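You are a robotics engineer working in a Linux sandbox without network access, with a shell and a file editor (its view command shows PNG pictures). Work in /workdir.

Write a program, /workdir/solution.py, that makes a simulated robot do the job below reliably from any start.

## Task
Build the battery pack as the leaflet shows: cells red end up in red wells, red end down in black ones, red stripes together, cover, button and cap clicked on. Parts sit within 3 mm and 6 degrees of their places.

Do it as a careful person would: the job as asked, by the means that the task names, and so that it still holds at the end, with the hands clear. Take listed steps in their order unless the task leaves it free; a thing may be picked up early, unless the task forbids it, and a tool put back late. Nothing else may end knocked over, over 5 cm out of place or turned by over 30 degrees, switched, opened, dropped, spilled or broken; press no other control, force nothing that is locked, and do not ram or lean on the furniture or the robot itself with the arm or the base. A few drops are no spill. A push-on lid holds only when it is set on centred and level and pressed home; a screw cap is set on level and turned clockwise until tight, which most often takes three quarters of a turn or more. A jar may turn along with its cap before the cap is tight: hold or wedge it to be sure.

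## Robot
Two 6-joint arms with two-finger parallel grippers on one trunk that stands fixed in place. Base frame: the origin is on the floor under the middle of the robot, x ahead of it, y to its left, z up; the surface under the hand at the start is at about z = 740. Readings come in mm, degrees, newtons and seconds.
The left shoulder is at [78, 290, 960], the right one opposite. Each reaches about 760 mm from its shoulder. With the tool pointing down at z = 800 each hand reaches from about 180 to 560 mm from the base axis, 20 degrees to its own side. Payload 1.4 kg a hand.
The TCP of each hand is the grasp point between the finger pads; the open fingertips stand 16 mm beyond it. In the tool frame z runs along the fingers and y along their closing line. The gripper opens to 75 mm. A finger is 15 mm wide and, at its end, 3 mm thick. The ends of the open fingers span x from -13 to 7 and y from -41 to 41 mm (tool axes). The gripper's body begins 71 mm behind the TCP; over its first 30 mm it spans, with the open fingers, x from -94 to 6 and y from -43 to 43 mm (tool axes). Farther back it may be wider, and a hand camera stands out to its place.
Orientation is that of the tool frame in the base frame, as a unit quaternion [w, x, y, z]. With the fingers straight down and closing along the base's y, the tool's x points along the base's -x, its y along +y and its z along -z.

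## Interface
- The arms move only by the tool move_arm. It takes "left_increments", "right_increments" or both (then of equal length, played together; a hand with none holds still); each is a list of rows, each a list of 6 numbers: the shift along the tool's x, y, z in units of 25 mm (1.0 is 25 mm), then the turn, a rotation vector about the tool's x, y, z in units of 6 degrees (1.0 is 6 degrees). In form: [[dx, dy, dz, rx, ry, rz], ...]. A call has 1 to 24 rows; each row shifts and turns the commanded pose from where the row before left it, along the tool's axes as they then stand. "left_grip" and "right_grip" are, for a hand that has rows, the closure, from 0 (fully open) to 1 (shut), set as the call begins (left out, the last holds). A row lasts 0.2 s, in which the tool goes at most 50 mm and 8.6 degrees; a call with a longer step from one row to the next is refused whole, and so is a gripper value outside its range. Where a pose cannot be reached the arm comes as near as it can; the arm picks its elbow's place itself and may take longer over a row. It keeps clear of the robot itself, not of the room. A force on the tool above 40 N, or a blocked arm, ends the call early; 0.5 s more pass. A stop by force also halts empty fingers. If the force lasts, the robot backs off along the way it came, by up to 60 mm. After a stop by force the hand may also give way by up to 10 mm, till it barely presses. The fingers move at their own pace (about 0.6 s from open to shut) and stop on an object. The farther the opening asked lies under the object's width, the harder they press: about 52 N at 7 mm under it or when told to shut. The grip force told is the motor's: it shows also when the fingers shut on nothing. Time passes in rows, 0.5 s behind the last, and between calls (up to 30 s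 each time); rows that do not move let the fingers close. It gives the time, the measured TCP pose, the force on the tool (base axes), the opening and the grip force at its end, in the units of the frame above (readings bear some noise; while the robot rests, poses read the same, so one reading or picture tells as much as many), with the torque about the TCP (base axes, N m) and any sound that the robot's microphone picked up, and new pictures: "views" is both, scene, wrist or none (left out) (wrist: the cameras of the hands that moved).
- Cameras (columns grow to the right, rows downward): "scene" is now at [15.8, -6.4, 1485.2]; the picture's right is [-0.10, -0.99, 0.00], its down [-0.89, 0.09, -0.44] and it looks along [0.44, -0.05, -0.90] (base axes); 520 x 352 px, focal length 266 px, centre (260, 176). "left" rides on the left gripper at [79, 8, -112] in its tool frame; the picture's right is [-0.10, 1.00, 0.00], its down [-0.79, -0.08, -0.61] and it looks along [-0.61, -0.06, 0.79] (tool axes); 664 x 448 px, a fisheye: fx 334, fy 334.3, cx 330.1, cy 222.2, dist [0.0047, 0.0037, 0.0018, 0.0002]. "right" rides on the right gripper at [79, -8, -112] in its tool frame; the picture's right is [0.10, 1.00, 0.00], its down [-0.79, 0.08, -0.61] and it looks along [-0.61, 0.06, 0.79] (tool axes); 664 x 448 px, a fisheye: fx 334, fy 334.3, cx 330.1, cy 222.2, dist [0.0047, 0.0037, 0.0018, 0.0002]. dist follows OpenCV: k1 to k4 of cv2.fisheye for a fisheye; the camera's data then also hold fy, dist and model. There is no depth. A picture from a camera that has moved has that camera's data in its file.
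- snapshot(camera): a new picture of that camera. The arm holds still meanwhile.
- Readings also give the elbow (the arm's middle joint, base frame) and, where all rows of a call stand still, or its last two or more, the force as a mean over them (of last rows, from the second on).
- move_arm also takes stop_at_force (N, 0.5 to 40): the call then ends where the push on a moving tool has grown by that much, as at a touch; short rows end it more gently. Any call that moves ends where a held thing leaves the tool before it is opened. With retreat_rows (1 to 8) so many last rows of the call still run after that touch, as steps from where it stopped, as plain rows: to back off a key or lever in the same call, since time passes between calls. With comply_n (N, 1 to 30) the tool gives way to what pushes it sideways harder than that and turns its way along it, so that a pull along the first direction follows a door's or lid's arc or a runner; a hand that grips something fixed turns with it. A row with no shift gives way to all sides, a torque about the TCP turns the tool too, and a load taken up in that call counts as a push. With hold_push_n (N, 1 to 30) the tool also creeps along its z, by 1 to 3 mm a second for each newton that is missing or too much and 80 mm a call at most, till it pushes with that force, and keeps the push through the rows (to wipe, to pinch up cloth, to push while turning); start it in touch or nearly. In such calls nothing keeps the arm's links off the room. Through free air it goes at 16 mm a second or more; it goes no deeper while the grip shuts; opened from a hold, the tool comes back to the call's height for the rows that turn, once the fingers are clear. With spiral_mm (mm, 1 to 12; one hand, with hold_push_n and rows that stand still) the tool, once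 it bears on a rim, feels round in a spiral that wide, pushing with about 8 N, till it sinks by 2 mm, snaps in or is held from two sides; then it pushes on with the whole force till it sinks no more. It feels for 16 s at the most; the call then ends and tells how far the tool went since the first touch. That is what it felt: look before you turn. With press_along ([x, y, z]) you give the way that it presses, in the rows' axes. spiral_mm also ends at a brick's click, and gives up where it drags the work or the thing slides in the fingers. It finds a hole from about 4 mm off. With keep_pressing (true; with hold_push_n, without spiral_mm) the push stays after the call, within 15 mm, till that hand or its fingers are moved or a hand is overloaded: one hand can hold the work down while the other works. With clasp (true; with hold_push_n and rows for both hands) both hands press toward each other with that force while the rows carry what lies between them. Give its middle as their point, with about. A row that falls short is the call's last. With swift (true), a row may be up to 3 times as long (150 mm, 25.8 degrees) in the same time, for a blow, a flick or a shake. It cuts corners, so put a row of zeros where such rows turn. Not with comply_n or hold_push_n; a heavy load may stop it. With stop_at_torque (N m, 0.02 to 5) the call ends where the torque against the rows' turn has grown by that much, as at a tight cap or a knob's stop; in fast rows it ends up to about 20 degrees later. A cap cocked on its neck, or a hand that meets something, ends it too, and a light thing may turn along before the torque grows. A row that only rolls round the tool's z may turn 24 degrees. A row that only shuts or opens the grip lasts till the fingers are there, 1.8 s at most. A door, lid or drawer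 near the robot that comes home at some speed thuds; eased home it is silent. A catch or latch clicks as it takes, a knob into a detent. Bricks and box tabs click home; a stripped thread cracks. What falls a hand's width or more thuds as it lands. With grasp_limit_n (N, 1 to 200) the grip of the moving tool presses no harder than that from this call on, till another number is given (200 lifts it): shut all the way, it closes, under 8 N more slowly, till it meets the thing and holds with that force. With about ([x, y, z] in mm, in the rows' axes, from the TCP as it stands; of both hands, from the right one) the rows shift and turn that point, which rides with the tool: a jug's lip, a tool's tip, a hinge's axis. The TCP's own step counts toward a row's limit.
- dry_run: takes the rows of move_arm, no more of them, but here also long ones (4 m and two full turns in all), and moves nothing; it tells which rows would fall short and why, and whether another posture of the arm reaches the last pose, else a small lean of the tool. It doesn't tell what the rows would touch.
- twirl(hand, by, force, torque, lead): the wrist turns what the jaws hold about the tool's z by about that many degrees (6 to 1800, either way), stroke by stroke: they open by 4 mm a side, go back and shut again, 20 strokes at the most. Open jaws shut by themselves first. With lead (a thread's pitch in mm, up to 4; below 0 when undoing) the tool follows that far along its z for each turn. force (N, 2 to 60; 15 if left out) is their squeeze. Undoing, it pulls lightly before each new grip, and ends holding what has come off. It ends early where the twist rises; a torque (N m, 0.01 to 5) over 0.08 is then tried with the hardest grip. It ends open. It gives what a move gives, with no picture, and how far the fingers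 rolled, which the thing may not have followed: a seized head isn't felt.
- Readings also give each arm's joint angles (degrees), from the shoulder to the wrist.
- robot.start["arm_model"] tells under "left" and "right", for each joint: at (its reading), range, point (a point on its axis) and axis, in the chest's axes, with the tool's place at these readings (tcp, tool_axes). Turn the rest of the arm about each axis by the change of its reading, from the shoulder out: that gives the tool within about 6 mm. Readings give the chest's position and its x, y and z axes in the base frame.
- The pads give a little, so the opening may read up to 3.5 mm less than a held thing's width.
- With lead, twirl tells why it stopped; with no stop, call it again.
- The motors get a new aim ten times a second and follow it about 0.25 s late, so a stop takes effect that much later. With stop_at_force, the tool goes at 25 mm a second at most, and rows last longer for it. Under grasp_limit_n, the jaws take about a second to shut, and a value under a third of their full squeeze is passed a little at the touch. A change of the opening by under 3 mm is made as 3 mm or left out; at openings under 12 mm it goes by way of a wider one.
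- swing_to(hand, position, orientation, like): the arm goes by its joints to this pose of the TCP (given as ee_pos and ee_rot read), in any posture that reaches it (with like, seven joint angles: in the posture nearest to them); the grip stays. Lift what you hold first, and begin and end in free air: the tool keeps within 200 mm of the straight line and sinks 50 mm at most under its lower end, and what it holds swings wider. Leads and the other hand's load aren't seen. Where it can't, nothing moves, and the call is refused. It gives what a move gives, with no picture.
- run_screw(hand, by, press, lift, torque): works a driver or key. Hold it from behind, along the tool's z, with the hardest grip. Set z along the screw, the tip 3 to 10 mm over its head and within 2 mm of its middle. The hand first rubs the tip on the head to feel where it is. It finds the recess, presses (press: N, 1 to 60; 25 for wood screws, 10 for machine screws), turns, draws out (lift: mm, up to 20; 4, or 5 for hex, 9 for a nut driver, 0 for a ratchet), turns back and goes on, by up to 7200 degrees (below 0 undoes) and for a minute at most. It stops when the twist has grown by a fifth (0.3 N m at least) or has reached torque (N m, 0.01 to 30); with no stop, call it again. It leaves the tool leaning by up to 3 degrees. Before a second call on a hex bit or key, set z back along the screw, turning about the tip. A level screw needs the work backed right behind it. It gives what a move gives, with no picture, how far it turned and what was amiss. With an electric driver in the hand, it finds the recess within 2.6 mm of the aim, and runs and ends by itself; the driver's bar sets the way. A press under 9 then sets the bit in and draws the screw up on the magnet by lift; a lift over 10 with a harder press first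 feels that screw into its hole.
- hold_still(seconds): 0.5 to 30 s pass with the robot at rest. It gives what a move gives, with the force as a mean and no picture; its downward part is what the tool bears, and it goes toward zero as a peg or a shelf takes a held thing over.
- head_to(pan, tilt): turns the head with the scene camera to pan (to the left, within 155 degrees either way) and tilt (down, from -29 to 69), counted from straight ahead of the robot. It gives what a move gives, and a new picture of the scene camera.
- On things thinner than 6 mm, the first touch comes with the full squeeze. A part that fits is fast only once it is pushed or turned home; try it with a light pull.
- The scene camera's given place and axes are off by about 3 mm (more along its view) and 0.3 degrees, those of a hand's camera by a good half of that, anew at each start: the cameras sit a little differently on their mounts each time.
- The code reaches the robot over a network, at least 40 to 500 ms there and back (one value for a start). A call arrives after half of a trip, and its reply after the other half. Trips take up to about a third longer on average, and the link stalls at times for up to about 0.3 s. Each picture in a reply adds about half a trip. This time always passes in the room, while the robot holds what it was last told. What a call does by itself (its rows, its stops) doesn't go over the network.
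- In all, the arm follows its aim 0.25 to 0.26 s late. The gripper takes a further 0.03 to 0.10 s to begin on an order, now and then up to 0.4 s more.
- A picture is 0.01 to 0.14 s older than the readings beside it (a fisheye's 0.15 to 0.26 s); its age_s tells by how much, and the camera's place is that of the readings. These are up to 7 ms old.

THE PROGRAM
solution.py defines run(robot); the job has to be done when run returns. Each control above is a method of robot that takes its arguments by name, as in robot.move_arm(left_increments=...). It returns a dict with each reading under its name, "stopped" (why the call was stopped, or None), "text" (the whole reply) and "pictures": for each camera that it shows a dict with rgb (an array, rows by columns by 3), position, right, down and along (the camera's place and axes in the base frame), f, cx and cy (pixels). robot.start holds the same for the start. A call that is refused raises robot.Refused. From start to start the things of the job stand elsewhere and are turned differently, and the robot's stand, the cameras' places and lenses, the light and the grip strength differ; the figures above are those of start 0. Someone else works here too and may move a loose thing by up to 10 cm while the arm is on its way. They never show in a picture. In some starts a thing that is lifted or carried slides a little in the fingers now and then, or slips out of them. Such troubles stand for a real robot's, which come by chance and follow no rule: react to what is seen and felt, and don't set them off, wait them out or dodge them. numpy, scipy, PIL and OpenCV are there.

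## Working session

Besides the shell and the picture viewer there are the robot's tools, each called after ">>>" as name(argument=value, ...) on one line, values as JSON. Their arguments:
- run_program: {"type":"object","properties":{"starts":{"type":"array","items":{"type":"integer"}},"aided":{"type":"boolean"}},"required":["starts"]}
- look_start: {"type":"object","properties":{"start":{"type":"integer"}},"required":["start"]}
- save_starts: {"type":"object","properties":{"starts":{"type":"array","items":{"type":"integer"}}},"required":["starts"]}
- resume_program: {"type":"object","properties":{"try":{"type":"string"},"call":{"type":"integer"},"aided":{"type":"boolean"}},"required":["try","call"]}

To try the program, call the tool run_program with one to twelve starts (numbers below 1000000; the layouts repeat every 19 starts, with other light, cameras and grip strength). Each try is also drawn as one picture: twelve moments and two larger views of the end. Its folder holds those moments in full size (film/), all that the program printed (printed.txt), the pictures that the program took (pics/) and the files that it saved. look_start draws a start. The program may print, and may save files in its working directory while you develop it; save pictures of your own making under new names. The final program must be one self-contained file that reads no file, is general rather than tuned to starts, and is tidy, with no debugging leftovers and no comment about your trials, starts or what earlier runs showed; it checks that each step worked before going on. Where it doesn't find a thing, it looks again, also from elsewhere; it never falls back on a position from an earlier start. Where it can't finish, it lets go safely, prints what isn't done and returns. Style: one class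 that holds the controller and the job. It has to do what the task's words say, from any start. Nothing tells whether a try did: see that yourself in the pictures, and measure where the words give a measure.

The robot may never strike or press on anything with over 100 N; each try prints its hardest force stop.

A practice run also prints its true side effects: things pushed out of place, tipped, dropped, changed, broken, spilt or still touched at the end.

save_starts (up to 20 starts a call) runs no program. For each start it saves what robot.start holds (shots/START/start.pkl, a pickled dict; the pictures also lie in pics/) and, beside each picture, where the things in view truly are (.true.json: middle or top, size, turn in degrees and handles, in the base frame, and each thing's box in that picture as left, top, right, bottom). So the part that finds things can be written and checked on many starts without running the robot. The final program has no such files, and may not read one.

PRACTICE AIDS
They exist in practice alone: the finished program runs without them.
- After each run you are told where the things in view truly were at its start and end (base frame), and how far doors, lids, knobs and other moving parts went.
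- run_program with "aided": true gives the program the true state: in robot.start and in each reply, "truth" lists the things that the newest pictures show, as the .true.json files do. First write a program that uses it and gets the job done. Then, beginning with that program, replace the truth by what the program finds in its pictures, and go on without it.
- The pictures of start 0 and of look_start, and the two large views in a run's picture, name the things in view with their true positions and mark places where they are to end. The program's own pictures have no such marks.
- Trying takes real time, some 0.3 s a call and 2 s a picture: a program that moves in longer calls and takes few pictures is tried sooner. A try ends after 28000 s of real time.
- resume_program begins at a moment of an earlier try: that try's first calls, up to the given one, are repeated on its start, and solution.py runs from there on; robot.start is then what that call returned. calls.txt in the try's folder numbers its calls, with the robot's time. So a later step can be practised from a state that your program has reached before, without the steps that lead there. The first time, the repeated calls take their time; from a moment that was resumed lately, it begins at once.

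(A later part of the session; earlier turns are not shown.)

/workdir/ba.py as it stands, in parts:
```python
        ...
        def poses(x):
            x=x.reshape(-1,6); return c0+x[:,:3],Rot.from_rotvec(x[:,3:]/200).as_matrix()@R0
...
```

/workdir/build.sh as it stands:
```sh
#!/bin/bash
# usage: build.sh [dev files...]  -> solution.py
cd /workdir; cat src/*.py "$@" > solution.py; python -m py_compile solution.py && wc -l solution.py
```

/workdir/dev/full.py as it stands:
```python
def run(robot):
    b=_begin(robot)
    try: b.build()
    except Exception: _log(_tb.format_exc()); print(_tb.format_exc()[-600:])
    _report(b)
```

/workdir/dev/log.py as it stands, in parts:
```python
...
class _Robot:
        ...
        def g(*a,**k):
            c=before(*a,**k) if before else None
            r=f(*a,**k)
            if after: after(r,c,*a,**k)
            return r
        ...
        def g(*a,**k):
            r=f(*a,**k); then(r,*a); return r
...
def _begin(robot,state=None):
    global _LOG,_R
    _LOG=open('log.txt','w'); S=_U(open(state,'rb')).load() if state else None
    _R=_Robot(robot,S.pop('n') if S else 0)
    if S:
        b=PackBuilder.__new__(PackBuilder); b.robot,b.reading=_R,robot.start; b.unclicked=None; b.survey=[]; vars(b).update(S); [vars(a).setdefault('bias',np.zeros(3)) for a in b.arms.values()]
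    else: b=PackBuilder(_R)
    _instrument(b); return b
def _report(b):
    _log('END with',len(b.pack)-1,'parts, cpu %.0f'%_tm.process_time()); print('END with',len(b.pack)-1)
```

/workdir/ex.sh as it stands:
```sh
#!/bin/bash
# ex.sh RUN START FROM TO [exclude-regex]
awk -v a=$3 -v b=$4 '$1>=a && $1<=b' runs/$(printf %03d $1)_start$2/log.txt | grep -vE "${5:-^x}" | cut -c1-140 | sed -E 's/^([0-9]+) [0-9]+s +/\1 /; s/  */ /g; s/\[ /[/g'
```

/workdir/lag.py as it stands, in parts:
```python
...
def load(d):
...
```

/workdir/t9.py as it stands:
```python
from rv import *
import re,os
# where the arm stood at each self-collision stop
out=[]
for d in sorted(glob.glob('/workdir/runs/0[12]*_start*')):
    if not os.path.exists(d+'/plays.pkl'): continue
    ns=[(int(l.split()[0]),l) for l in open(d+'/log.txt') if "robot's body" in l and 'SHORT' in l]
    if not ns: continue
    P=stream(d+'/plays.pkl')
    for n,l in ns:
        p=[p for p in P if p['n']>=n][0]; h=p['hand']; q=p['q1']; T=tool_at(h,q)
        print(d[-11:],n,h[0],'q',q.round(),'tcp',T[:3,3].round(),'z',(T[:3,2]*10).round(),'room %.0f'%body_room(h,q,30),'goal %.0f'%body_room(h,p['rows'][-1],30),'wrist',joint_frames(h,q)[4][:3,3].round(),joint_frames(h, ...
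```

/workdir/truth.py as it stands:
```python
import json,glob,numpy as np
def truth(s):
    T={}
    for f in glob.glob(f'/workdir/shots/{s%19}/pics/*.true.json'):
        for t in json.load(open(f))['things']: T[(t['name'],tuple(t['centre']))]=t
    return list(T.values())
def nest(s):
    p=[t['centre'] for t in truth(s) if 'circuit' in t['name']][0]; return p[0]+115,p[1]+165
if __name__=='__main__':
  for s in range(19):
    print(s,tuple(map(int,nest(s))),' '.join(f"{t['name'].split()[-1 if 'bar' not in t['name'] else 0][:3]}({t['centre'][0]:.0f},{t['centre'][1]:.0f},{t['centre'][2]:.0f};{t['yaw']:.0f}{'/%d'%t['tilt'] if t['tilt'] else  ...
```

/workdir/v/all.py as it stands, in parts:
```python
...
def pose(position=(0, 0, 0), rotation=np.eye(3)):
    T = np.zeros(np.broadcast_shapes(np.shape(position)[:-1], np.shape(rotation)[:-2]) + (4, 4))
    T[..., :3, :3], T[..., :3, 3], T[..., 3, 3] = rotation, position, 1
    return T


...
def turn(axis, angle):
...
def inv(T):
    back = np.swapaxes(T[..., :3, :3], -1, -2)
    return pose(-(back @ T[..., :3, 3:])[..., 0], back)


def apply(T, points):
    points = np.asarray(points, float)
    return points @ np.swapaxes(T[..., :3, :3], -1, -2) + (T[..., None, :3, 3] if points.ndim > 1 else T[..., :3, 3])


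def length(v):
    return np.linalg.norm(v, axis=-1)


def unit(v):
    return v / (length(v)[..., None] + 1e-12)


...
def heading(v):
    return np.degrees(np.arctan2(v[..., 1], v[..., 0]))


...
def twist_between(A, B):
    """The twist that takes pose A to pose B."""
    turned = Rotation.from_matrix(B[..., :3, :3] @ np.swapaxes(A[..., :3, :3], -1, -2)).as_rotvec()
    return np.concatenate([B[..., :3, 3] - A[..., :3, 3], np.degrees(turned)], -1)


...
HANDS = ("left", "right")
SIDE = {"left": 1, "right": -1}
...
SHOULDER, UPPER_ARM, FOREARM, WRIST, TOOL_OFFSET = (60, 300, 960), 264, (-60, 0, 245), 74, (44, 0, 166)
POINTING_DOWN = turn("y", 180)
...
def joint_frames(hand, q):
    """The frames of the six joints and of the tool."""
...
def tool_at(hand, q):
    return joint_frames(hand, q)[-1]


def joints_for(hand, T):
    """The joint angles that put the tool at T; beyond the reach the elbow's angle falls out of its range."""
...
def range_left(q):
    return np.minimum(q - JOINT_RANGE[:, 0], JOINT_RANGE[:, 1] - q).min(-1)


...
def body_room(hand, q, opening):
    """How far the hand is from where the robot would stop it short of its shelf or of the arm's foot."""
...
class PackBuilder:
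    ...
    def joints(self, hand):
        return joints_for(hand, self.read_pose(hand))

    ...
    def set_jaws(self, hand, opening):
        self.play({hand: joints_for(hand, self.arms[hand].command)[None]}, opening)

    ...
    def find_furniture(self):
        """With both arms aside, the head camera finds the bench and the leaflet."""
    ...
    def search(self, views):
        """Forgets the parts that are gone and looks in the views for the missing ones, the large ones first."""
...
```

```bash
cd /workdir && ./build.sh dev/log.py dev/full.py && python t9.py | cut -c1-200; cat body.py | head -30; cat dev/snap.py | head -60; ls dev
```

```text
2120 solution.py
027_start82 286 r q [ 83.  42.  95.  35. 149. -13.] tcp [254.  63. 864.] z [ 9. -0. -5.] room 16 goal 12 wrist [112. 113. 946.] [ 110.  103. 1019.]
027_start82 288 r q [ 83.  41.  96.  35. 149. -13.] tcp [253.  62. 864.] z [ 9. -0. -5.] room 15 goal 12 wrist [110. 112. 946.] [ 109.  102. 1019.]
027_start82 290 r q [ 83.  42.  95.  36. 149. -12.] tcp [252.  62. 865.] z [ 9. -0. -5.] room 15 goal 12 wrist [110. 113. 947.] [ 109.  103. 1020.]
027_start82 292 r q [ 83.  42.  95.  36. 149. -12.] tcp [253.  63. 864.] z [ 9. -0. -5.] room 15 goal 12 wrist [110. 113. 946.] [ 109.  103. 1019.]
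027_start82 294 r q [ 83.  42.  95.  36. 149. -12.] tcp [252.  64. 866.] z [ 9. -0. -5.] room 14 goal 12 wrist [110. 114. 948.] [ 108.  104. 1021.]
027_start82 296 r q [ 83.  41.  96.  35. 149. -13.] tcp [253.  64. 864.] z [ 9. -0. -5.] room 15 goal 12 wrist [110. 113. 946.] [ 109.  103. 1019.]
027_start82 298 r q [ 83.  28. 123.  -4. 144. -34.] tcp [253.  48. 862.] z [ 8.  2. -5.] room 2 goal -4 wrist [103.  54. 947.] [  98.   13. 1009.]
027_start82 300 r q [ 83.  28. 123.  -5. 144. -34.] tcp [254.  46. 862.] z [ 8.  2. -5.] room 2 goal -4 wrist [104.  52. 946.] [  99.   12. 1008.]
027_start82 302 r q [ 83.  28. 123.  -4. 144. -34.] tcp [253.  47. 862.] z [ 8.  2. -5.] room 2 goal -4 wrist [104.  53. 948.] [  99.   13. 1010.]
027_start82 304 r q [ 83.  28. 123.  -4. 144. -34.] tcp [253.  46. 861.] z [ 8.  2. -5.] room 1 goal -4 wrist [104.  52. 946.] [  99.   12. 1008.]
027_start82 306 r q [ 83.  28. 123.  -4. 144. -34.] tcp [253.  45. 861.] z [ 8.  2. -5.] room 1 goal -4 wrist [104.  52. 946.] [  99.   13. 1008.]
027_start82 308 r q [ 83.  28. 123.  -4. 144. -34.] tcp [253.  47. 863.] z [ 8.  2. -5.] room 3 goal -4 wrist [104.  53. 947.] [  99.   13. 1009.]
027_start82 311 l q [ 83.  14. 137.  11. 148. -13.] tcp [236.  58. 868.] z [ 9. -1. -5.] room 2 goal -6 wrist [ 93.  25. 958.] [  90.   47. 1028.]
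027_start82 313 l q [ 83.  15. 137.  10. 148. -13.] tcp [236.  56. 867.] z [ 9. -1. -5.] room 1 goal -6 wrist [ 92.  22. 955.] [  90.   45. 1026.]
027_start82 315 l q [ 83.  15. 137.  10. 148. -14.] tcp [236.  56. 868.] z [ 9. -1. -5.] room 2 goal -6 wrist [ 92.  23. 956.] [  89.   46. 1026.]
027_start82 319 r q [  76.   36.   94.   45.  114. -107.] tcp [268.  96. 855.] z [ 4. -0. -9.] room 1 goal -7 wrist [159.  97. 988.] [ 158.   91. 1062.]
027_start82 321 r q [  76.   36.   93.   44.  114. -107.] tcp [270.  98. 856.] z [ 4. -0. -9.] room 2 goal -6 wrist [160.  99. 988.] [ 159.   91. 1062.]
027_start82 323 r q [  76.   37.   93.   45.  114. -107.] tcp [270.  99. 856.] z [ 4. -0. -9.] room 3 goal -7 wrist [161. 100. 989.] [ 159.   93. 1063.]
027_start82 327 l q [ 83.  15. 137.  10. 148. -13.] tcp [235.  56. 867.] z [ 9. -1. -5.] room 1 goal -6 wrist [ 92.  23. 956.] [  89.   46. 1026.]
027_start82 329 l q [ 83.  15. 137.  10. 148. -13.] tcp [236.  57. 869.] z [ 9. -1. -5.] room 2 goal -6 wrist [ 92.  24. 957.] [  89.   47. 1027.]
027_start82 331 l q [ 84.  15. 137.  10. 148. -13.] tcp [234.  56. 868.] z [ 9. -1. -5.] room 1 goal -7 wrist [ 91.  24. 957.] [  88.   47. 1027.]
027_start82 334 r q [ 83.  41.  96.  35. 149. -12.] tcp [253.  62. 864.] z [ 9. -0. -5.] room 15 goal 12 wrist [110. 112. 945.] [ 109.  102. 1019.]
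027_start82 336 r q [ 83.  41.  96.  36. 149. -13.] tcp [253.  62. 864.] z [ 9. -0. -5.] room 15 goal 12 wrist [111. 112. 946.] [ 110.  103. 1020.]
027_start82 338 r q [ 83.  41.  95.  36. 149. -13.] tcp [253.  63. 865.] z [ 9. -0. -5.] room 15 goal 12 wrist [110. 113. 947.] [ 109.  103. 1020.]
027_start82 340 r q [  76.   36.   93.   45.  114. -106.] tcp [268.  98. 856.] z [ 4. -0. -9.] room 1 goal -7 wrist [159.  99. 989.] [ 157.   92. 1062.]
027_start82 342 r q [  76.   37.   93.   44.  114. -107.] tcp [270.  99. 855.] z [ 4. -0. -9.] room 2 goal -6 wrist [161.  99. 988.] [ 159.   92. 1061.]
027_start82 344 r q [  76.   36.   93.   45.  114. -107.] tcp [270.  99. 856.] z [ 4. -0. -9.] room 2 goal -7 wrist [160.  99. 989.] [ 158.   92. 1062.]
027_start82 346 r q [ 83.  26. 123.  -2. 144. -34.] tcp [253.  46. 872.] z [ 8.  2. -5.] room 10 goal -4 wrist [104.  53. 957.] [  99.   12. 1018.]
027_start82 348 r q [ 83.  28. 123.  -4. 144. -34.] tcp [253.  48. 863.] z [ 8.  2. -5.] room 3 goal -4 wrist [104.  53. 948.] [  99.   13. 1009.]
027_start82 350 r q [ 83.  28. 123.  -4. 144. -34.] tcp [253.  48. 863.] z [ 8.  2. -5.] room 2 goal -4 wrist [104.  54. 948.] [  99.   13. 1009.]
027_start92 152 l q [-77.   4. 158.   9.  45.  70.] tcp [244. 446. 847.] z [ 7. -0. -7.] room 11 goal 9 wrist [101. 480. 935.] [  98.  469. 1008.]
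027_start92 154 l q [-77.  12. 157.   1.  45.  71.] tcp [246. 454. 826.] z [ 7. -0. -7.] room 17 goal 11 wrist [102. 486. 914.] [ 99. 475. 987.]
027_start93 178 r q [  72.   32.  113.   32.  124. -101.] tcp [296.  13. 831.] z [ 5. -1. -8.] room 15 goal 13 wrist [169.  38. 945.] [ 168.   33. 1019.]
027_start93 180 r q [  72.   32.  113.   32.  124. -101.] tcp [296.  13. 833.] z [ 5. -1. -8.] room 15 goal 13 wrist [169.  37. 946.] [ 167.   33. 1020.]
027_start93 182 r q [  72.   31.  113.   32.  124. -101.] tcp [295.  13. 834.] z [ 5. -1. -8.] room 14 goal 12 wrist [168.  37. 947.] [ 166.   32. 1021.]
027_start93 184 r q [  72.   31.  113.   32.  124. -101.] tcp [294.  13. 834.] z [ 5. -1. -8.] room 14 goal 13 wrist [168.  37. 947.] [ 166.   32. 1021.]
027_start93 186 r q [  72.   32.  113.   32.  124. -101.] tcp [295.  14. 834.] z [ 5. -1. -8.] room 15 goal 13 wrist [168.  38. 947.] [ 167.   33. 1021.]
027_start93 188 r q [  72.   31.  113.   32.  124. -101.] tcp [294.  13. 834.] z [ 5. -1. -8.] room 14 goal 13 wrist [167.  37. 946.] [ 166.   32. 1020.]
from lib import *
import re
B=[];FREE=[]
for s in (0,5,3,2):
    for h,P,t in pickle.load(open(f'runs/015_start{s}/dry.pkl','rb')):
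        m=re.search(r'\(row (\d+): the arm would meet[^;]*; short by ([\d.]+) mm and ([\d.]+)',t)
        q=joints_for(h,P)
        if m and int(m.group(1))>3:
            k=int(m.group(1))-1; d=unit(P[3,:3,3]-P[2,:3,3]); T=pose(-d*float(m.group(2)))@P[k]
            B.append(joints_for(h,T)); FREE+=list(q[2:k])
        elif 'every' in t: FREE+=list(q[2:])
B=np.array(B); FREE=np.array(FREE)   # joint angles are mirrored: treat all as left
if __name__=='__main__':
    print(len(B),len(FREE)); F=joint_frames('left',B); ims=[]
    for name,p in (('cam',apply(F[-1],(86,0,-121))),('tcp',apply(F[-1],(0,0,0))),('wrist',F[4][:,:3,3]),('palmback',apply(F[-1],(-85,0,-85)))):
        for ax,off in ((1,300),(2,-600)):
            im=np.full((340,800 if ax==1 else 500,3),255,'u1')
            for g in range(0,900,100): cv2.line(im,(g,0),(g,340),(210,210,210)); cv2.line(im,(0,339-g),(900,339-g),(210,210,210))
            for a in p:
                c=cv2.applyColorMap(np.uint8([[np.clip((a[2]-740)/330 if ax==1 else (a[1]+250)/800,0,1)*255]]),cv2.COLORMAP_JET)[0,0].tolist()
                cv2.circle(im,(int(a[ax]+off),int(339-a[0])),3,c,-1)
            cv2.putText(im,name+' x vs '+'xyz'[ax]+' from %d'%-off,(3,14),0,.5,(0,0,0)); ims.append(im)
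    cv2.imwrite('v/a.png',np.vstack([np.hstack(ims[i:i+2]) for i in (0,2,4)]))
def run(robot):
    b=_begin(robot); T=open('texts.txt','w')
    try:
        b.find_furniture()
        rng=np.random.default_rng(int(abs(robot.start['left_ee_pos'][0])*10)); out=[]
        for i in range(130):
            hand=HANDS[i%2]; s=SIDE[hand]
            while True:
                p=np.array([rng.uniform(300,380),s*rng.uniform(-180,520),rng.uniform(750,900)])
                out_h=heading(p-np.multiply(SHOULDER,(1,s,1)))
                A=pose(p)@turn('z',out_h+rng.uniform(-100,100))@turn('y',-rng.uniform(-35,55))@turn('x',rng.normal()*10)@POINTING_DOWN
                way=unit(np.array([-1,rng.normal()*.3,0])); poses=pose(np.outer(np.arange(22)*11,way))@A
                if (range_left(joints_for(hand,poses[:14]))>1).all(): break
            q0,q1=b.joints(hand),joints_for(hand,A); mid=tool_at(hand,np.array([q0+(0,25,-25,0,0,0),(q0+q1)/2+(0,0,-15,0,0,0)]))
            seq=[b.arms[hand].command,*mid,*poses]
            rows=[(twist_between(np.eye(4),inv(a)@c)/np.repeat([25,6],3)).tolist() for a,c in zip(seq,seq[1:])]
            try: r=robot.dry_run(**{hand+'_increments':rows}); txt=r['text']
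            except robot.Refused as e: txt='REFUSED %s'%e
            out.append((hand,np.array(seq[1:]),txt))
        _pk.dump(out,open('dry.pkl','wb'))
        b.search_everywhere(); b.focus=b.bench.pose[:3,3]
        push=b.push
        def slow(hand,forces,look=False):
            if length(forces).max()<29: return push(hand,forces,look)
            q=b.joints(hand); frames=joint_frames(hand,q); T0=b.tool(hand)
            for F in (6,12,18,24,30,34,3):
                f=-np.outer([F]*3,UP) if F>3 else -np.outer([25,15,3],UP)
                b.play({hand:q+np.degrees(torques(hand,frames,apply(frames[-1],PADS),f)/STIFFNESS)},look=True)
                r=b.reading; print(_R.n,F,r['text'],file=T,flush=True); b.look(hand)
                _log('   press',F,'F',r[hand+'_ft_force'],twist_between(T0,b.tool(hand)),[k for k in r if 'left' not in k and 'right' not in k])
                if r['stopped']: break
            b.play({hand:q[None]},look=True)
        b.push=slow
        for seat in SEATS[16:]: b.install(seat)
    except Exception: _log(_tb.format_exc()); print(_tb.format_exc()[-300:])
    _report(b)
dither.py
first.py
full.py
log.py
res.py
sab.py
short.py
snap.py
survey.py
```

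```bash
cd /workdir && cat > dev/dry2.py <<'E'
def run(robot):
    b=_begin(robot); b.find_furniture()
    rng=np.random.default_rng(int(abs(robot.start['left_ee_pos'][0])*10)); out=[]
    for opening in (75,25,0):
        for hand in HANDS: b.set_jaws(hand,opening); b.set_jaws(hand,opening)
        for i in range(110):
            hand=HANDS[i%2]; s=SIDE[hand]
            while True:
                p=np.array([rng.uniform(300,390),s*rng.uniform(-180,520),rng.uniform(750,900)])
                out_h=heading(p-np.multiply(SHOULDER,(1,s,1)))
                A=pose(p)@turn('z',rng.uniform(-70,70))@turn('y',-rng.uniform(-10,75))@POINTING_DOWN@turn('z',rng.uniform(-180,180))
                way=unit(np.array([-1,rng.normal()*.3,0])); poses=pose(np.outer(np.arange(22)*11,way))@A
                q=joints_for(hand,poses[:14])
                if (range_left(q)>1).all() and body_room(hand,q[2],75)>15: break
            q0,q1=b.joints(hand),joints_for(hand,A); mid=tool_at(hand,np.array([q0+(0,25,-25,0,0,0),(q0+q1)/2+(0,0,-15,0,0,0)]))
            seq=[b.arms[hand].command,*mid,*poses]
            rows=[(twist_between(np.eye(4),inv(a)@c)/np.repeat([25,6],3)).tolist() for a,c in zip(seq,seq[1:])]
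            try: r=robot.dry_run(**{hand+'_increments':rows}); txt=r['text']
            except robot.Refused as e: txt='REFUSED %s'%e
            out.append((hand,b.opening(hand),np.array(seq[1:]),txt))
        _pk.dump(out,open('dry.pkl','wb'))
    _report(b)
E
./build.sh dev/log.py dev/dry2.py
```

```text
2137 solution.py
```

>>> run_program(starts=[0,2,3,5], aided=true)

```text
start 0: the program ran to its end; ended at 117 s after 346 calls; force stops 0; side effects: none; picture: runs/028_start0/film.png
truly, at the start (base frame, mm): cell cradle middle [415.0, 82.0, 764.0], turned -69.0 degrees; lithium cell middle [243.0, 83.0, 784.0], turned -112.0 degrees; lithium cell middle [338.0, 84.0, 784.0], turned -90.0 degrees; lithium cell middle [284.0, 134.0, 784.0], turned -90.0 degrees; lithium cell middle [338.0, 134.0, 784.0], turned -90.0 degrees; lithium cell middle [284.0, 184.0, 784.0], turned -90.0 degrees; lithium cell middle [338.0, 184.0, 784.0], turned -90.0 degrees; lithium cell middle [284.0, 234.0, 784.0], turned -90.0 degrees; lithium cell middle [392.0, 232.0, 784.0], turned 177.0 degrees; lithium cell middle [279.0, 322.0, 784.0], turned -103.0 degrees; lithium cell middle [338.0, 284.0, 784.0], turned -90.0 degrees; contact carrier middle [368.0, -423.0, 767.0], turned 94.0 degrees; narrow bus bar middle [454.0, -124.0, 759.0], turned -172.0 degrees; wide bus bar middle [529.0, -396.0, 747.0], turned -144.0 degrees; wide bus bar middle [359.0, -297.0, 759.0], turned -54.0 degrees; circuit board middle [271.0, -221.0, 770.0], turned -90.0 degrees
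truly, at the end (base frame, mm): cell cradle middle [415.0, 82.0, 764.0], turned -69.0 degrees; lithium cell middle [243.0, 83.0, 784.0], turned -112.0 degrees; lithium cell middle [338.0, 84.0, 784.0], turned -90.0 degrees; lithium cell middle [284.0, 134.0, 784.0], turned -90.0 degrees; lithium cell middle [338.0, 134.0, 784.0], turned -90.0 degrees; lithium cell middle [284.0, 184.0, 784.0], turned -90.0 degrees; lithium cell middle [338.0, 184.0, 784.0], turned -90.0 degrees; lithium cell middle [284.0, 234.0, 784.0], turned -90.0 degrees; lithium cell middle [392.0, 232.0, 784.0], turned 177.0 degrees; lithium cell middle [279.0, 322.0, 784.0], turned -103.0 degrees; lithium cell middle [338.0, 284.0, 784.0], turned -90.0 degrees; contact carrier middle [368.0, -423.0, 767.0], turned 94.0 degrees; narrow bus bar middle [454.0, -124.0, 759.0], turned -172.0 degrees; wide bus bar middle [529.0, -396.0, 747.0], turned -144.0 degrees; wide bus bar middle [359.0, -297.0, 759.0], turned -54.0 degrees; circuit board middle [271.0, -221.0, 770.0], turned -90.0 degrees
END with 0

start 2: the program ran to its end; ended at 65 s after 346 calls; force stops 0; side effects: none; picture: runs/028_start2/film.png
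truly, at the start (base frame, mm): cell cradle middle [562.0, 344.0, 764.0], turned 127.0 degrees; lithium cell middle [434.0, 234.0, 784.0], turned -90.0 degrees; lithium cell middle [488.0, 234.0, 784.0], turned -90.0 degrees; lithium cell middle [434.0, 284.0, 784.0], turned -90.0 degrees; lithium cell middle [488.0, 284.0, 784.0], turned -90.0 degrees; lithium cell middle [434.0, 334.0, 784.0], turned -90.0 degrees; lithium cell middle [488.0, 334.0, 784.0], turned -90.0 degrees; lithium cell middle [434.0, 384.0, 784.0], turned -90.0 degrees; lithium cell middle [488.0, 384.0, 784.0], turned -90.0 degrees; lithium cell middle [366.0, 507.0, 772.0], turned 150.0 degrees; lithium cell middle [488.0, 434.0, 784.0], turned -90.0 degrees; contact carrier middle [620.0, 21.0, 767.0], turned 78.0 degrees; narrow bus bar middle [544.0, -134.0, 759.0], turned 138.0 degrees; wide bus bar middle [598.0, -77.0, 759.0], turned 65.0 degrees; wide bus bar middle [476.0, -171.0, 759.0], turned -114.0 degrees; circuit board middle [421.0, -71.0, 770.0], turned -90.0 degrees
truly, at the end (base frame, mm): cell cradle middle [562.0, 344.0, 764.0], turned 127.0 degrees; lithium cell middle [434.0, 234.0, 784.0], turned -90.0 degrees; lithium cell middle [488.0, 234.0, 784.0], turned -90.0 degrees; lithium cell middle [434.0, 284.0, 784.0], turned -90.0 degrees; lithium cell middle [488.0, 284.0, 784.0], turned -90.0 degrees; lithium cell middle [434.0, 334.0, 784.0], turned -90.0 degrees; lithium cell middle [488.0, 334.0, 784.0], turned -90.0 degrees; lithium cell middle [434.0, 384.0, 784.0], turned -90.0 degrees; lithium cell middle [488.0, 384.0, 784.0], turned -90.0 degrees; lithium cell middle [366.0, 507.0, 772.0], turned 150.0 degrees; lithium cell middle [488.0, 434.0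, 784.0], turned -90.0 degrees; contact carrier middle [620.0, 21.0, 767.0], turned 78.0 degrees; narrow bus bar middle [544.0, -134.0, 759.0], turned 138.0 degrees; wide bus bar middle [598.0, -77.0, 759.0], turned 65.0 degrees; wide bus bar middle [476.0, -171.0, 759.0], turned -114.0 degrees; circuit board middle [421.0, -71.0, 770.0], turned -90.0 degrees
END with 0

start 3: the program ran to its end; ended at 31 s after 346 calls; force stops 0; side effects: none; picture: runs/028_start3/film.png
truly, at the start (base frame, mm): cell cradle middle [509.0, 109.0, 764.0], turned -17.0 degrees; lithium cell middle [334.0, 134.0, 784.0], turned -90.0 degrees; lithium cell middle [388.0, 134.0, 784.0], turned -90.0 degrees; lithium cell middle [334.0, 184.0, 784.0], turned -90.0 degrees; lithium cell middle [449.0, 202.0, 784.0], turned 136.0 degrees; lithium cell middle [334.0, 234.0, 784.0], turned -90.0 degrees; lithium cell middle [388.0, 234.0, 784.0], turned -90.0 degrees; lithium cell middle [334.0, 284.0, 784.0], turned -90.0 degrees; lithium cell middle [388.0, 284.0, 784.0], turned -90.0 degrees; lithium cell middle [329.0, 362.0, 784.0], turned 84.0 degrees; lithium cell middle [388.0, 334.0, 784.0], turned -90.0 degrees; contact carrier middle [515.0, -218.0, 767.0], turned -13.0 degrees; narrow bus bar middle [480.0, -137.0, 759.0], turned 127.0 degrees; wide bus bar middle [313.0, -331.0, 759.0], turned -74.0 degrees; wide bus bar middle [479.0, -396.0, 759.0], turned 20.0 degrees; circuit board middle [321.0, -171.0, 770.0], turned -90.0 degrees
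truly, at the end (base frame, mm): cell cradle middle [509.0, 109.0, 764.0], turned -17.0 degrees; lithium cell middle [334.0, 134.0, 784.0], turned -90.0 degrees; lithium cell middle [388.0, 134.0, 784.0], turned -90.0 degrees; lithium cell middle [334.0, 184.0, 784.0], turned -90.0 degrees; lithium cell middle [449.0, 202.0, 784.0], turned 136.0 degrees; lithium cell middle [334.0, 234.0, 784.0], turned -90.0 degrees; lithium cell middle [388.0, 234.0, 784.0], turned -90.0 degrees; lithium cell middle [334.0, 284.0, 784.0], turned -90.0 degrees; lithium cell middle [388.0, 284.0, 784.0], turned -90.0 degrees; lithium cell middle [329.0, 362.0, 784.0], turned 84.0 degrees; lithium cell middle [388.0, 334.0, 784.0], turned -90.0 degrees; contact carrier middle [515.0, -218.0, 767.0], turned -13.0 degrees; narrow bus bar middle [480.0, -137.0, 759.0], turned 127.0 degrees; wide bus bar middle [313.0, -331.0, 759.0], turned -74.0 degrees; wide bus bar middle [479.0, -396.0, 759.0], turned 20.0 degrees; circuit board middle [321.0, -171.0, 770.0], turned -90.0 degrees
END with 0

start 5: the program ran to its end; ended at 32 s after 346 calls; force stops 0; side effects: none; picture: runs/028_start5/film.png
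truly, at the start (base frame, mm): cell cradle middle [552.0, 181.0, 764.0], turned 119.0 degrees; lithium cell middle [384.0, 184.0, 784.0], turned -90.0 degrees; lithium cell middle [438.0, 184.0, 784.0], turned -90.0 degrees; lithium cell middle [384.0, 234.0, 784.0], turned -90.0 degrees; lithium cell middle [470.0, 231.0, 784.0], turned -98.0 degrees; lithium cell middle [335.0, 274.0, 784.0], turned 59.0 degrees; lithium cell middle [438.0, 284.0, 784.0], turned -90.0 degrees; lithium cell middle [384.0, 334.0, 784.0], turned -90.0 degrees; lithium cell middle [438.0, 334.0, 784.0], turned -90.0 degrees; lithium cell middle [360.0, 432.0, 784.0], turned 14.0 degrees; lithium cell middle [438.0, 384.0, 784.0], turned -90.0 degrees; contact carrier middle [486.0, -125.0, 767.0], turned 23.0 degrees; narrow bus bar middle [337.0, -352.0, 759.0], turned -115.0 degrees; wide bus bar middle [333.0, -236.0, 759.0], turned -88.0 degrees; wide bus bar middle [331.0, -294.0, 759.0], turned -52.0 degrees; circuit board middle [371.0, -121.0, 770.0], turned -90.0 degrees
truly, at the end (base frame, mm): cell cradle middle [552.0, 181.0, 764.0], turned 119.0 degrees; lithium cell middle [384.0, 184.0, 784.0], turned -90.0 degrees; lithium cell middle [438.0, 184.0, 784.0], turned -90.0 degrees; lithium cell middle [384.0, 234.0, 784.0], turned -90.0 degrees; lithium cell middle [470.0, 231.0, 784.0], turned -98.0 degrees; lithium cell middle [335.0, 274.0, 784.0], turned 59.0 degrees; lithium cell middle [438.0, 284.0, 784.0], turned -90.0 degrees; lithium cell middle [384.0, 334.0, 784.0], turned -90.0 degrees; lithium cell middle [438.0, 334.0, 784.0], turned -90.0 degrees; lithium cell middle [360.0, 432.0, 784.0], turned 14.0 degrees; lithium cell middle [438.0, 384.0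, 784.0], turned -90.0 degrees; contact carrier middle [486.0, -125.0, 767.0], turned 23.0 degrees; narrow bus bar middle [337.0, -352.0, 759.0], turned -115.0 degrees; wide bus bar middle [333.0, -236.0, 759.0], turned -88.0 degrees; wide bus bar middle [331.0, -294.0, 759.0], turned -52.0 degrees; circuit board middle [371.0, -121.0, 770.0], turned -90.0 degrees
END with 0
```

```bash
cd /workdir && cat > body4.py <<'E'
from lib import *
import re
from scipy.optimize import least_squares
np.set_printoptions(threshold=100000,suppress=True,precision=1,linewidth=200)
B=[];FREE=[];BO=[];FO=[]
def add(h,o,P,t):
    m=re.search(r'\(row (\d+): the arm would meet[^;]*; short by ([\d.]+) mm and ([\d.]+)',t)
    q=joints_for(h,P)
    if m and int(m.group(1))>3:
        k=int(m.group(1))-1; d=unit(P[3,:3,3]-P[2,:3,3]); T=pose(-d*float(m.group(2)))@P[k]
        if float(m.group(2))<14 and float(m.group(3))<2: B.append(joints_for(h,T)); BO.append(o)
        FREE.extend(q[2:k]); FO.extend([o]*len(q[2:k]))
    elif 'every' in t: FREE.extend(q[2:]); FO.extend([o]*len(q[2:]))
for s in (0,5,3,2):
    for h,P,t in pickle.load(open(f'runs/015_start{s}/dry.pkl','rb')): add(h,75.,P,t)
    for h,o,P,t in pickle.load(open(f'runs/028_start{s}/dry.pkl','rb')): add(h,o,P,t)
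B,FREE,BO,FO=map(np.array,(B,FREE,BO,FO))
if __name__=='__main__':
    print(len(B),len(FREE))
    r=body_room('left',B,BO); r75=body_room('left',B,75)
    for o in (75,25,0):
        k=abs(BO-o)<8; print(o,k.sum(),np.percentile(r[k],[0,5,25,50,75,90,95,100]),np.percentile(r75[k],[0,5,25,50,75,90,95,100]))
E
python body4.py
```

```text
1439 24374
75 766 [-26.   -9.6  -1.1   0.4   2.3   5.3   7.5  78.8] [-26.   -9.6  -1.1   0.4   2.3   5.3   7.5  78.8]
25 347 [-27.9  -9.6  -1.3   1.1   4.9  11.5  18.8  77.5] [-31.  -22.5 -15.8  -9.4  -2.1   5.5  10.   66.8]
0 326 [-27.6 -10.4  -1.7   2.5  12.4  20.8  30.5  87.7] [-34.  -27.2 -16.4  -9.6  -1.8   6.5  17.3  87.7]
```

```bash
cd /workdir && cat > body5.py <<'E'
from body4 import *
def boxd(p,hi):
    d=np.abs(p)-hi; return length(np.maximum(d,0))+np.minimum(d.max(-1),0)
TB=tool_at('left',B); TF=tool_at('left',FREE[::3]); FO=FO[::3]
S0=np.array([(88,6,-125,26),(6,4,10,15),(-10,-2,-20,34),(-2,16,-55,26),(-51,10,-51,31),(-87,50,-65,22),(0,50,-75,22),(-44,0,-140,50),(-44,45,-80,30)],float)
J=np.array([0,1,1,1,1,0,0,0,0.])
n=len(S0)
def gaps(x,T,O):
    S=x[:4*n].reshape(n,4); Z0,W,cx,cr=x[4*n:]; out=[]
    for s in (1,-1):
        y=s*(S[:,1]+J*O[:,None]/2)
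        P=T[:,None,:3,3]+T[:,None,:3,0]*S[:,0,None]+T[:,None,:3,1]*y[...,None]+T[:,None,:3,2]*S[:,2,None]
        a=boxd(P,np.array([150,W,Z0])); b=length(P[...,:2]-(cx,300))-cr
        out.append(np.stack([a,b],1)-S[:,3])
    return np.minimum(*out)
x0=np.r_[S0.ravel(),853,421,59,50]
def res(x): return np.r_[gaps(x,TB,BO).min((1,2)),0.5*np.minimum(gaps(x,TF,FO).min((1,2)),0),(x-x0)/20]
r=least_squares(res,x0,loss='cauchy',f_scale=3,max_nfev=60); x=r.x
print(np.c_[x[:4*n].reshape(n,4),J],x[4*n:]); g=gaps(x,TB,BO); d=g.min((1,2))
print(np.percentile(d,[0,1,5,25,50,75,90,95,99,100]),np.percentile(gaps(x,TF,FO).min((1,2)),[0,.1,1]))
print(np.bincount(g.reshape(len(g),-1).argmin(1),minlength=2*n).reshape(2,n))
k=np.argsort(d); k=k[d[k]>8]; F=joint_frames('left',B)
print(np.c_[d,BO,g.reshape(len(g),-1).argmin(1),TB[:,:3,3],TB[:,:3,2]*100,TB[:,:3,0]*100,B][k][-30:].round().astype(int))
E
time python body5.py
```

```text
[[  92.4    0.  -123.    23.5    0. ]
 [   2.3    1.4    9.3   20.     1. ]
 [  -9.5   -0.3  -19.3   33.4    1. ]
 [  -4.2   13.8  -53.8   29.4    1. ]
 [ -75.3    4.3  -63.4   39.5    1. ]
 [ -67.4  -15.9  -78.6   45.4    0. ]
 [  -9.    24.7  -74.5   32.4    0. ]
 [ -43.8   -0.  -170.4   45.7    0. ]
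 [ 114.8  152.4   21.6 -142.7    0. ]] [851.  422.2  64.9  42.9]
[-32.5 -16.   -6.9  -1.7   0.2   2.2   5.7   9.6  15.6  41.4] [-29.7 -14.9  -3.4]
[[201 224 190 264 134 108  91  56   0]
 [117   1   0  15   3   4   4  27   0]]
[[  13   25    9  198  266  845   -2   -1 -100  -95  -32    2    6  -10  147   45   89   25]
 [  13    0    0  289  430  763   40  -38  -83  -63  -78    5  -50   32  128   22   56    1]
 [  13   25    0  269  299  854   64   57  -51   -4  -65  -76   32  -30  170   15  145   88]
 [  13   75    9  237  245  864   36  -39  -84  -81  -58   -8  -13  -24  157   29   62   25]
 [  13   75    1  175  126  894   60  -41  -68  -51   45  -73   74  -44  160   24  118   24]
 [  13   75    0  276   58  757   38  -30  -87  -53  -85    6   41   22  153  -25   91  100]
 [  14   75    0  260  498  751   38   -5  -92  -29  -95   -7  -59   28  134    9   70   15]
 [  14   24    0  253  386  766   59  -28  -76  -64   42  -65  -43    6  165   -8   53  -68]
 [  14    0    2  184 -166  875   12   11  -99   94   31   14   83   65   31   90   97  -78]
 [  14    0    2  193  311  839   21   53  -82  -85  -32  -43   25  -16  155   43  125   53]
 [  14   75    1  110  461  760   10  -19  -98   -3  -98   19  -82   23  140   27   83    7]
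 [  15    0    9  224  321  834    2   -1 -100  -86  -51   -1  -13   -5  145   39   89   18]
 [  15    0    9  228  336  845   57   -3  -82  -30  -94  -17  -43  -37  168   23   66   32]
 [  15   75    0  220  176  817   42  -17  -89  -90  -16  -40   34  -20  163   11   96   40]
 [  16   75    9  224  263  897   49   -8  -87  -76  -53  -38    1  -47  155   42   86   33]
 [  16   25    9  257  249  878   39   16  -91  -92   13  -38   26  -19  145   37  108   17]
 [  16    0    9  179  507  893   67   54  -51   13  -76  -63  -89  -32  166   -1   48   11]
 [  16   25    0  201  534  790   46   50  -73   49  -83  -26  -77   10  165  -34   70   45]
 [  17    0    1  122   17  897   48  -25  -84   43   90   -2   97    5  125   37  120  -21]
 [  17   75    9  215  442  899   26   51  -82  -38  -73  -57  -35  -34  151   32  106   23]
 [  18   75    4  118  185  900   39   40  -83   64   52   56  100    4  135   70  109  -35]
 [  18   75    9  244  180  871   58  -46  -67  -80  -15  -59   17  -42  168    9   74   23]
 [  18   75    0  236  177  892   83   16  -53  -54   47  -70   70  -16  151   31  147   39]
 [  20    0    6  109  498  807   52   29  -80   51  -86    2 -108    6  154   12   54   16]
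 [  20   75    9  194  484  857   52   35  -78  -50  -61  -61  -66  -26  159   12   71  -13]
 [  21   75    1  139 -229  895  -22  -77  -61    2   62  -79   75   32   96    3   66  -11]
 [  32   75    4  324  -95  777   37  -83  -41   75   53  -39   59   47  136  -69   84  -67]
 [  33   75    2  209 -200  897   30  -23  -93   95   13   27   83   44   69   51  106  -93]
 [  40    0    7  385  174  770   90   -6  -44   -7   96  -27   42   46  155  -80  124  -54]
 [  41   24    0  324  484  765   96   -6  -28   10  -87   49  -67   62  145  -76   26   83]]
real	0m31.218s
user	0m31.882s
sys	0m2.744s
```

```bash
cd /workdir && cat > body6.py <<'E'
from body4 import *
def boxd(p,hi):
    d=np.abs(p)-hi; return length(np.maximum(d,0))+np.minimum(d.max(-1),0)
TB=tool_at('left',B); TF=tool_at('left',FREE[::3]); FO=FO[::3]
S0=np.array([(92,8,-123,24),(3,1.4,9,20),(-9.5,0,-19,33),(-4,14,-54,29),(-75,4,-63,38),(-9,25,-74,32),(-44,0,-170,46),(-44,0,-240,46),(60,0,-135,24),(-67,16,-78,45)],float)
J=np.array([0,1,1,1,1,0,0,0,0,0.]); SYM=np.array([0,1,1,1,1,1,1,1,0,1])
n=len(S0)
def gaps(x,T,O):
    S=x[:4*n].reshape(n,4); Z0,W,cx,cr,X=x[4*n:]; out=[]
    for s in (1,-1):
        y=np.where(SYM,s,1)*(S[:,1]+J*O[:,None]/2)
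        P=T[:,None,:3,3]+T[:,None,:3,0]*S[:,0,None]+T[:,None,:3,1]*y[...,None]+T[:,None,:3,2]*S[:,2,None]
        a=boxd(P,np.array([X,W,Z0])); b=length(P[...,:2]-(cx,300))-cr
        out.append(np.stack([a,b],1)-S[:,3])
    return np.minimum(*out)
x0=np.r_[S0.ravel(),853,421,59,50,150]
def res(x): return np.r_[gaps(x,TB,BO).min((1,2)),0.5*np.minimum(gaps(x,TF,FO).min((1,2)),0),(x-x0)/8]
r=least_squares(res,x0,loss='soft_l1',f_scale=2,max_nfev=60); x=r.x
print(np.c_[x[:4*n].reshape(n,4),J],x[4*n:]); g=gaps(x,TB,BO); d=g.min((1,2)); w=g.reshape(len(g),-1).argmin(1)
print(np.percentile(d,[0,1,5,25,50,75,90,95,99,100]),np.percentile(gaps(x,TF,FO).min((1,2)),[0,.1,1]))
for i in range(2*n):
    if (w==i).sum()>3: print(i,(w==i).sum(),np.percentile(d[w==i],[5,25,50,75,95]))
k=np.argsort(d); k=k[(w[k]==0)]; k=np.r_[k[:12],k[-12:]]
print(np.c_[d,BO,apply(TB,x[:3]),TB[:,:3,2]*100,TB[:,:3,1]*100,TB[:,:3,0]*100][k].round().astype(int))
E
time python body6.py
```

```text
[[  87.6    8.9 -122.    27.7    0. ]
 [   1.5    0.8    9.4   20.2    1. ]
 [  -9.7   -0.1  -18.3   32.3    1. ]
 [  -5.5   12.4  -53.    30.5    1. ]
 [ -77.     6.9  -62.7   36.4    1. ]
 [  -9.5   25.   -74.3   31.8    0. ]
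 [ -43.3    0.  -169.4   45.2    0. ]
 [ -44.3    3.9 -216.7   13.1    0. ]
 [  59.9    2.3 -130.6   23.7    0. ]
 [ -68.2   16.7  -79.    43.6    0. ]] [851.1 422.5  61.6  44.5 150.6]
[-33.2 -15.8  -6.3  -1.7   0.2   1.9   4.    6.9  11.6  33.9] [-31.1 -14.8  -3.3]
0 202 [-5.5 -1.3  0.2  1.7  3.7]
1 229 [-4.9 -1.1  0.2  1.5  3.5]
2 172 [-5.5 -1.9  0.2  1.8  4. ]
3 271 [-3.6 -1.3 -0.1  1.2  4.7]
4 136 [-5.2 -2.1  0.2  1.8  5.5]
5 87 [-3.9 -2.3  0.1  1.9  4.1]
6 52 [-3.7 -0.9  1.4  2.5  6.4]
8 9 [-2.6 -1.1  0.2  2.4 20.7]
9 105 [-6.7 -2.6  0.1  1.8  5.5]
10 120 [-15.   -4.    1.2   6.1   9.7]
13 10 [-3.2  3.2  8.4  9.8 10.8]
16 24 [-22.9 -15.2  -4.8   0.7   3.2]
18 9 [-14.1  -4.1  -0.7   1.4   3.9]
19 4 [4.2 4.9 6.6 8.2 8.6]
[[ -33   75  145 -114  755   84    5  -54    9   97   23  -53   25  -81]
 [ -30   75  148 -126  763   69   44  -58  -44   89   14  -57  -16  -80]
 [ -24   75  154  132  771   78  -12  -61   18   98    4  -60   15  -79]
 [ -21   25  157  -63  773   55  -70  -46    2   56  -83  -84  -45  -32]
 [ -20   75  158  202  760   84   25  -48    0   88   47  -54   40  -74]
 [ -16    0  162  417  771   50   57  -65  -85   45  -26  -14  -68  -72]
 [ -13    0  165   52  759   89   23  -39  -38   85  -37  -24  -48  -84]
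 [  -8   75   95  112  871   57  -56  -60   71   70    2  -41   44  -80]
 [  -8   75  149  381  871   56   37  -74  -62   78   -8  -55  -50  -67]
 [  -6   75  173  403  779   36  -64  -67   85   53   -4  -38   56  -74]
 [  -6    0  173   75  794   67  -34  -66  -29   69  -66  -68  -64  -36]
 [  -5   25   23   46  874   66   50  -57  -36   86   35  -66    2  -75]
 [   3   75  182  105  799   45  -50  -74   83   54   14  -33   68  -65]
 [   4   25  178  102  866   57   15  -81   17   94   29  -81   30  -51]
 [   4   75  182  -19  838   23  -31  -92   41   89  -20  -88   33  -33]
 [   4   75  180  433  818   33  -58  -75   56   76  -33  -76   31  -57]
 [   4   25  182  320  858   39   26  -88  -72   68  -12  -57  -69  -45]
 [   5   75   90 -187  884   53   -7  -85  -12   98  -15  -84  -18  -51]
 [   6   75  106  215  885   13   23  -96  -28   94   19  -95  -24  -19]
 [   9   24   75  413  887   83    2  -56  -14   97  -17  -54  -22  -81]
 [   9   75  100  202  888   32   -1  -95  -31   94  -12  -89  -33  -30]
 [  10   75   89  191  889   42  -17  -89   -8   97  -22  -90  -16  -40]
 [  19   75   80  394  897   52   35  -78  -69   71  -14  -50  -61  -61]
 [  21   75   89  207  900   83   16  -53   14   86   48  -54   47  -70]]
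real	0m33.309s
user	0m33.890s
sys	0m2.664s
```

```bash
cd /workdir && cat rv.py | head -50; cat ed.py; ./ex.sh 27 77 26 60 "glide|look" | head -50
```

```text
# viewing a run's looks: rv.py RUN n[:model][,scale] ...
from lib import *
exec(open('/workdir/dev/log.py').read())
from PIL import Image
def stream(f):
    out=[]
    with open(f,'rb') as h:
        while True:
            try: out.append(_U(h).load())
            except EOFError: return out
def rundir(r): return glob.glob(f'/workdir/runs/{r}*' if '_' not in r else f'/workdir/runs/{r.split("_")[0].zfill(3)}_start{r.split("_")[1]}')[0]
def state(r,k): return _U(open(rundir(r)+'/state%d.pkl'%k,'rb')).load()
def looks(r):
    d=rundir(r); L={}
    for l in stream(d+'/looks.pkl'): L[l['n']]=l
    return d,L
def get(d,L,n):
    l=L[n]; v=l['view']; files=[f for f in sorted(glob.glob(d+'/pics/*.png'),key=lambda f:int(f.split('/')[-1].split('_')[0])) if 'scene' not in f and '/000_' not in f]; k=sorted(L).index(n)
    if isinstance(v.rgb,np.ndarray): return Record(**vars(v)),l['things']
    for f in files[k:]+files[:k][::-1]:
        rgb=np.array(Image.open(f).convert('RGB'))
        if v.rgb is None or int(rgb[::7,::7].sum())==v.rgb: v.rgb=rgb; return Record(**vars(v)),l['things']
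if __name__=='__main__':
    d,L=looks(sys.argv[1]); ims=[]; sc=float(_os.environ.get('SC',2.2)); size=(int(_os.environ.get('W',620)),int(_os.environ.get('H',500)))
    for a in sys.argv[2:]:
        n=int(a.rstrip('r')); v,things=get(d,L,n); hand=v.blockers[:3]; held=v.blockers[3:]; v.blockers=hand
        parts=held+[t for t in things if hasattr(t.model,'name') or t.model is TRAY]
        tool=hand[2].pose; at=apply(tool,(0,0,float(_os.environ.get('Z',35))))
        ims.append(overlay(v,[] if a.endswith('r') else parts,[t for t in things if t not in parts],sc=sc,size=size if sc>1 else None,at=at,lab=a))
    tile(ims,min(len(ims),int(_os.environ.get('C',3))))
def sub(f,a,b):
    f='/workdir/src/'+f; s=open(f).read(); assert s.count(a)==1,(f,a,s.count(a)); open(f,'w').write(s.replace(a,b))
def cut(f,a,b,new):
    f='/workdir/src/'+f; s=open(f).read(); i=s.index(a); j=s.index(b,i+1) if b else len(s); open(f,'w').write(s[:i]+new+s[j:])
26 SETB DROP at [-333.8 -182.5 158.9]
27 SOUND thud
27 jaws 18.4 -> 18.4, 0 N
27 SETBACK the cradle slipped out
29 search: missing [] cpu 10
29 TAKE cradle left grasp 60 w 9 skew 0 seats True cost 13.0 [-358. -209.3 -11.6]
30 refit CRADLE 0.79/660/0.88 [-0.4 -0.2 0. 0.2 0.2 0. ] 
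31 refit CRADLE 0.78/598/0.84 [-0.2 -0.3 0. -0. -0.1 0.1] 
33 jaws 0.0 -> 6.1, 57 N
34 INSERT 0
36 SETBACK the cradle slipped out
38 search: missing ['cradle'] cpu 20
39 search: missing ['cradle'] cpu 27
41 search: missing ['cradle'] cpu 23
44 STOPPED move_arm stopped in row 7 (left hand): the held thing left the tool; the commanded pose is now the measured one | 'clock: 26
```

```bash
cd /workdir && ./ex.sh 27 77 34 165 "glide|lower|push|  look" | head -70; ./ex.sh 27 77 34 37
```

```text
34 INSERT 0
36 SETBACK the cradle slipped out
38 search: missing ['cradle'] cpu 20
39 search: missing ['cradle'] cpu 27
41 search: missing ['cradle'] cpu 23
44 STOPPED move_arm stopped in row 7 (left hand): the held thing left the tool; the commanded pose is now the measured one | 'clock: 26
61 search: missing [] cpu 31
61 TAKE cradle left grasp 19 w 48 skew 0 seats True cost 8.0 [-145.6 -179.8 -0.8]
63 refit CRADLE 0.58/541/0.75 [0.4 -0.2 0.2 -0.3 -0.6 -0.6] 
64 refit CRADLE 0.58/421/0.65 [0. -0. -0.3 0.1 0.2 0.1] 
66 jaws 0.0 -> 47.0, 57 N
67 INSERT 0
69 refit TRAY 0.00/0/nan [0. 0. 0. 0. 0. 0.] NOT SHOWN
70 refit TRAY 0.00/0/nan [0. 0. 0. 0. 0. 0.] NOT SHOWN
74 refit TRAY 0.00/0/nan [0. 0. 0. 0. 0. 0.] NOT SHOWN
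78 refit TRAY 0.83/38/nan [-0.3 -0.1 0. -0. -0. -0. ] 
82 refit TRAY 0.00/0/nan [0. 0. 0. 0. 0. 0.] NOT SHOWN
86 refit TRAY 0.00/0/nan [0. 0. 0. 0. 0. 0.] NOT SHOWN
90 refit TRAY 0.00/0/nan [0. 0. 0. 0. 0. 0.] NOT SHOWN
94 refit TRAY 0.00/0/nan [0. 0. 0. 0. 0. 0.] NOT SHOWN
98 refit TRAY 0.00/0/nan [0. 0. 0. 0. 0. 0.] NOT SHOWN
101 SETBACK the cradle does not go in
101 SET DOWN [-46.2 -121.2 -0. ] [0. 0. 1.]
105 jaws 62.0 -> 62.1, 0 N
106 refit CRADLE 0.58/824/0.59 [0.6 -1.4 0.5 -0.6 -0.1 -0.1] 
106 TAKE cradle left grasp 6 w 48 skew 0 seats True cost 2.7 [-44.6 -120.6 0.5]
107 refit CRADLE 0.59/667/0.66 [-0.3 -0.2 -0.4 0.3 0.8 0.1] 
108 refit CRADLE 0.52/629/0.67 [0.2 -0.1 -0.3 0.2 -0.3 -0.1] 
110 jaws 0.0 -> 47.0, 57 N
111 INSERT 0
112 refit TRAY 0.79/62/nan [0.2 -0.3 0.1 0. -0. -0.2] 
113 refit TRAY 0.71/74/nan [-0.1 0. -0.1 0.3 0. -0.1] 
117 refit TRAY 0.54/75/nan [0.3 -0.1 -0. 0.2 -0. 0.4] 
121 refit TRAY 0.58/88/nan [-0. -0.1 0. 0.2 -0. 0.2] 
125 refit TRAY 0.58/71/nan [0.1 -0.2 -0.1 0.2 -0. -0.2] 
129 refit TRAY 0.56/84/nan [-0.2 0. -0.1 0.2 -0. -0.2] 
133 refit TRAY 0.74/87/nan [1.1 0.1 -0.3 0.2 0. 0. ] 
137 refit TRAY 0.69/103/nan [-0.2 -0.1 -0. 0.2 -0. 0.4] 
141 refit TRAY 0.59/90/0.98 [-0.1 -0.4 -0.2 -0.1 -0. 0. ] 
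144 SETBACK the cradle does not go in
144 SET DOWN [-346.2 58.8 0. ] [0. 0. 1.]
148 jaws 62.0 -> 62.1, 0 N
149 refit CRADLE 0.60/675/0.60 [-0.2 1.7 -0. 0.1 -0.3 0.7] 
149 TAKE cradle left grasp 4 w 48 skew 0 seats True cost 3.0 [-347.9 58.7 -0. ]
150 refit CRADLE 0.61/579/0.67 [-0.3 -0.2 0.1 -0.2 0.3 -0. ] 
151 refit CRADLE 0.49/559/0.58 [-0.3 -0. 0.1 -0. -0.2 -0. ] NOT SHOWN
151 SETBACK the cradle is not where it was
153 search: missing [] cpu 16
153 TAKE cradle left grasp 4 w 48 skew 0 seats True cost 3.0 [-355.3 78.7 -0.2]
154 refit CRADLE 0.86/576/0.84 [-0.2 0.2 0.4 0.1 -0.2 0. ] 
155 refit CRADLE 0.79/557/0.75 [0. -0. -0.1 -0.2 0.1 -0.1] 
157 jaws 0.0 -> 47.0, 57 N
158 INSERT 0
159 refit TRAY 0.73/89/0.43 [-0.3 0.1 0.2 0.1 0. -0.3] 
160 refit TRAY 0.71/80/0.41 [0.1 0.1 0.1 0. 0. 0.1] NOT SHOWN
164 jaws 56.0 -> 56.0, 0 N
165 refit TRAY 0.86/123/0.65 [0.1 0. 0.1 0. 0. 0.1] 
165 refit CRADLE 0.84/547/0.92 [0.3 -0.4 0.1 0.1 0.1 -0.1] 
165 sits True [0.2 -0.5 0.1 0.1 0.1 -0.1] pack [nan]
165 == seat 1 cell
165 TAKE cell left grasp 3 w 18 skew 0 seats True cost 0.4 [-290. -48.1 -0.5]
34 glide miss [1.2 1.6 -0.3] F [1 0 -2]
34 look l 0.87/122 jump [0.8 0.4 0.2] held 0.69 [0.1 0.1 -0.1 0.1 0.3 -0.1]
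34 INSERT 0
36 SETBACK the cradle slipped out
37 look l 0.57/739 jump [-1.6 -0.5 -0.5] 
```

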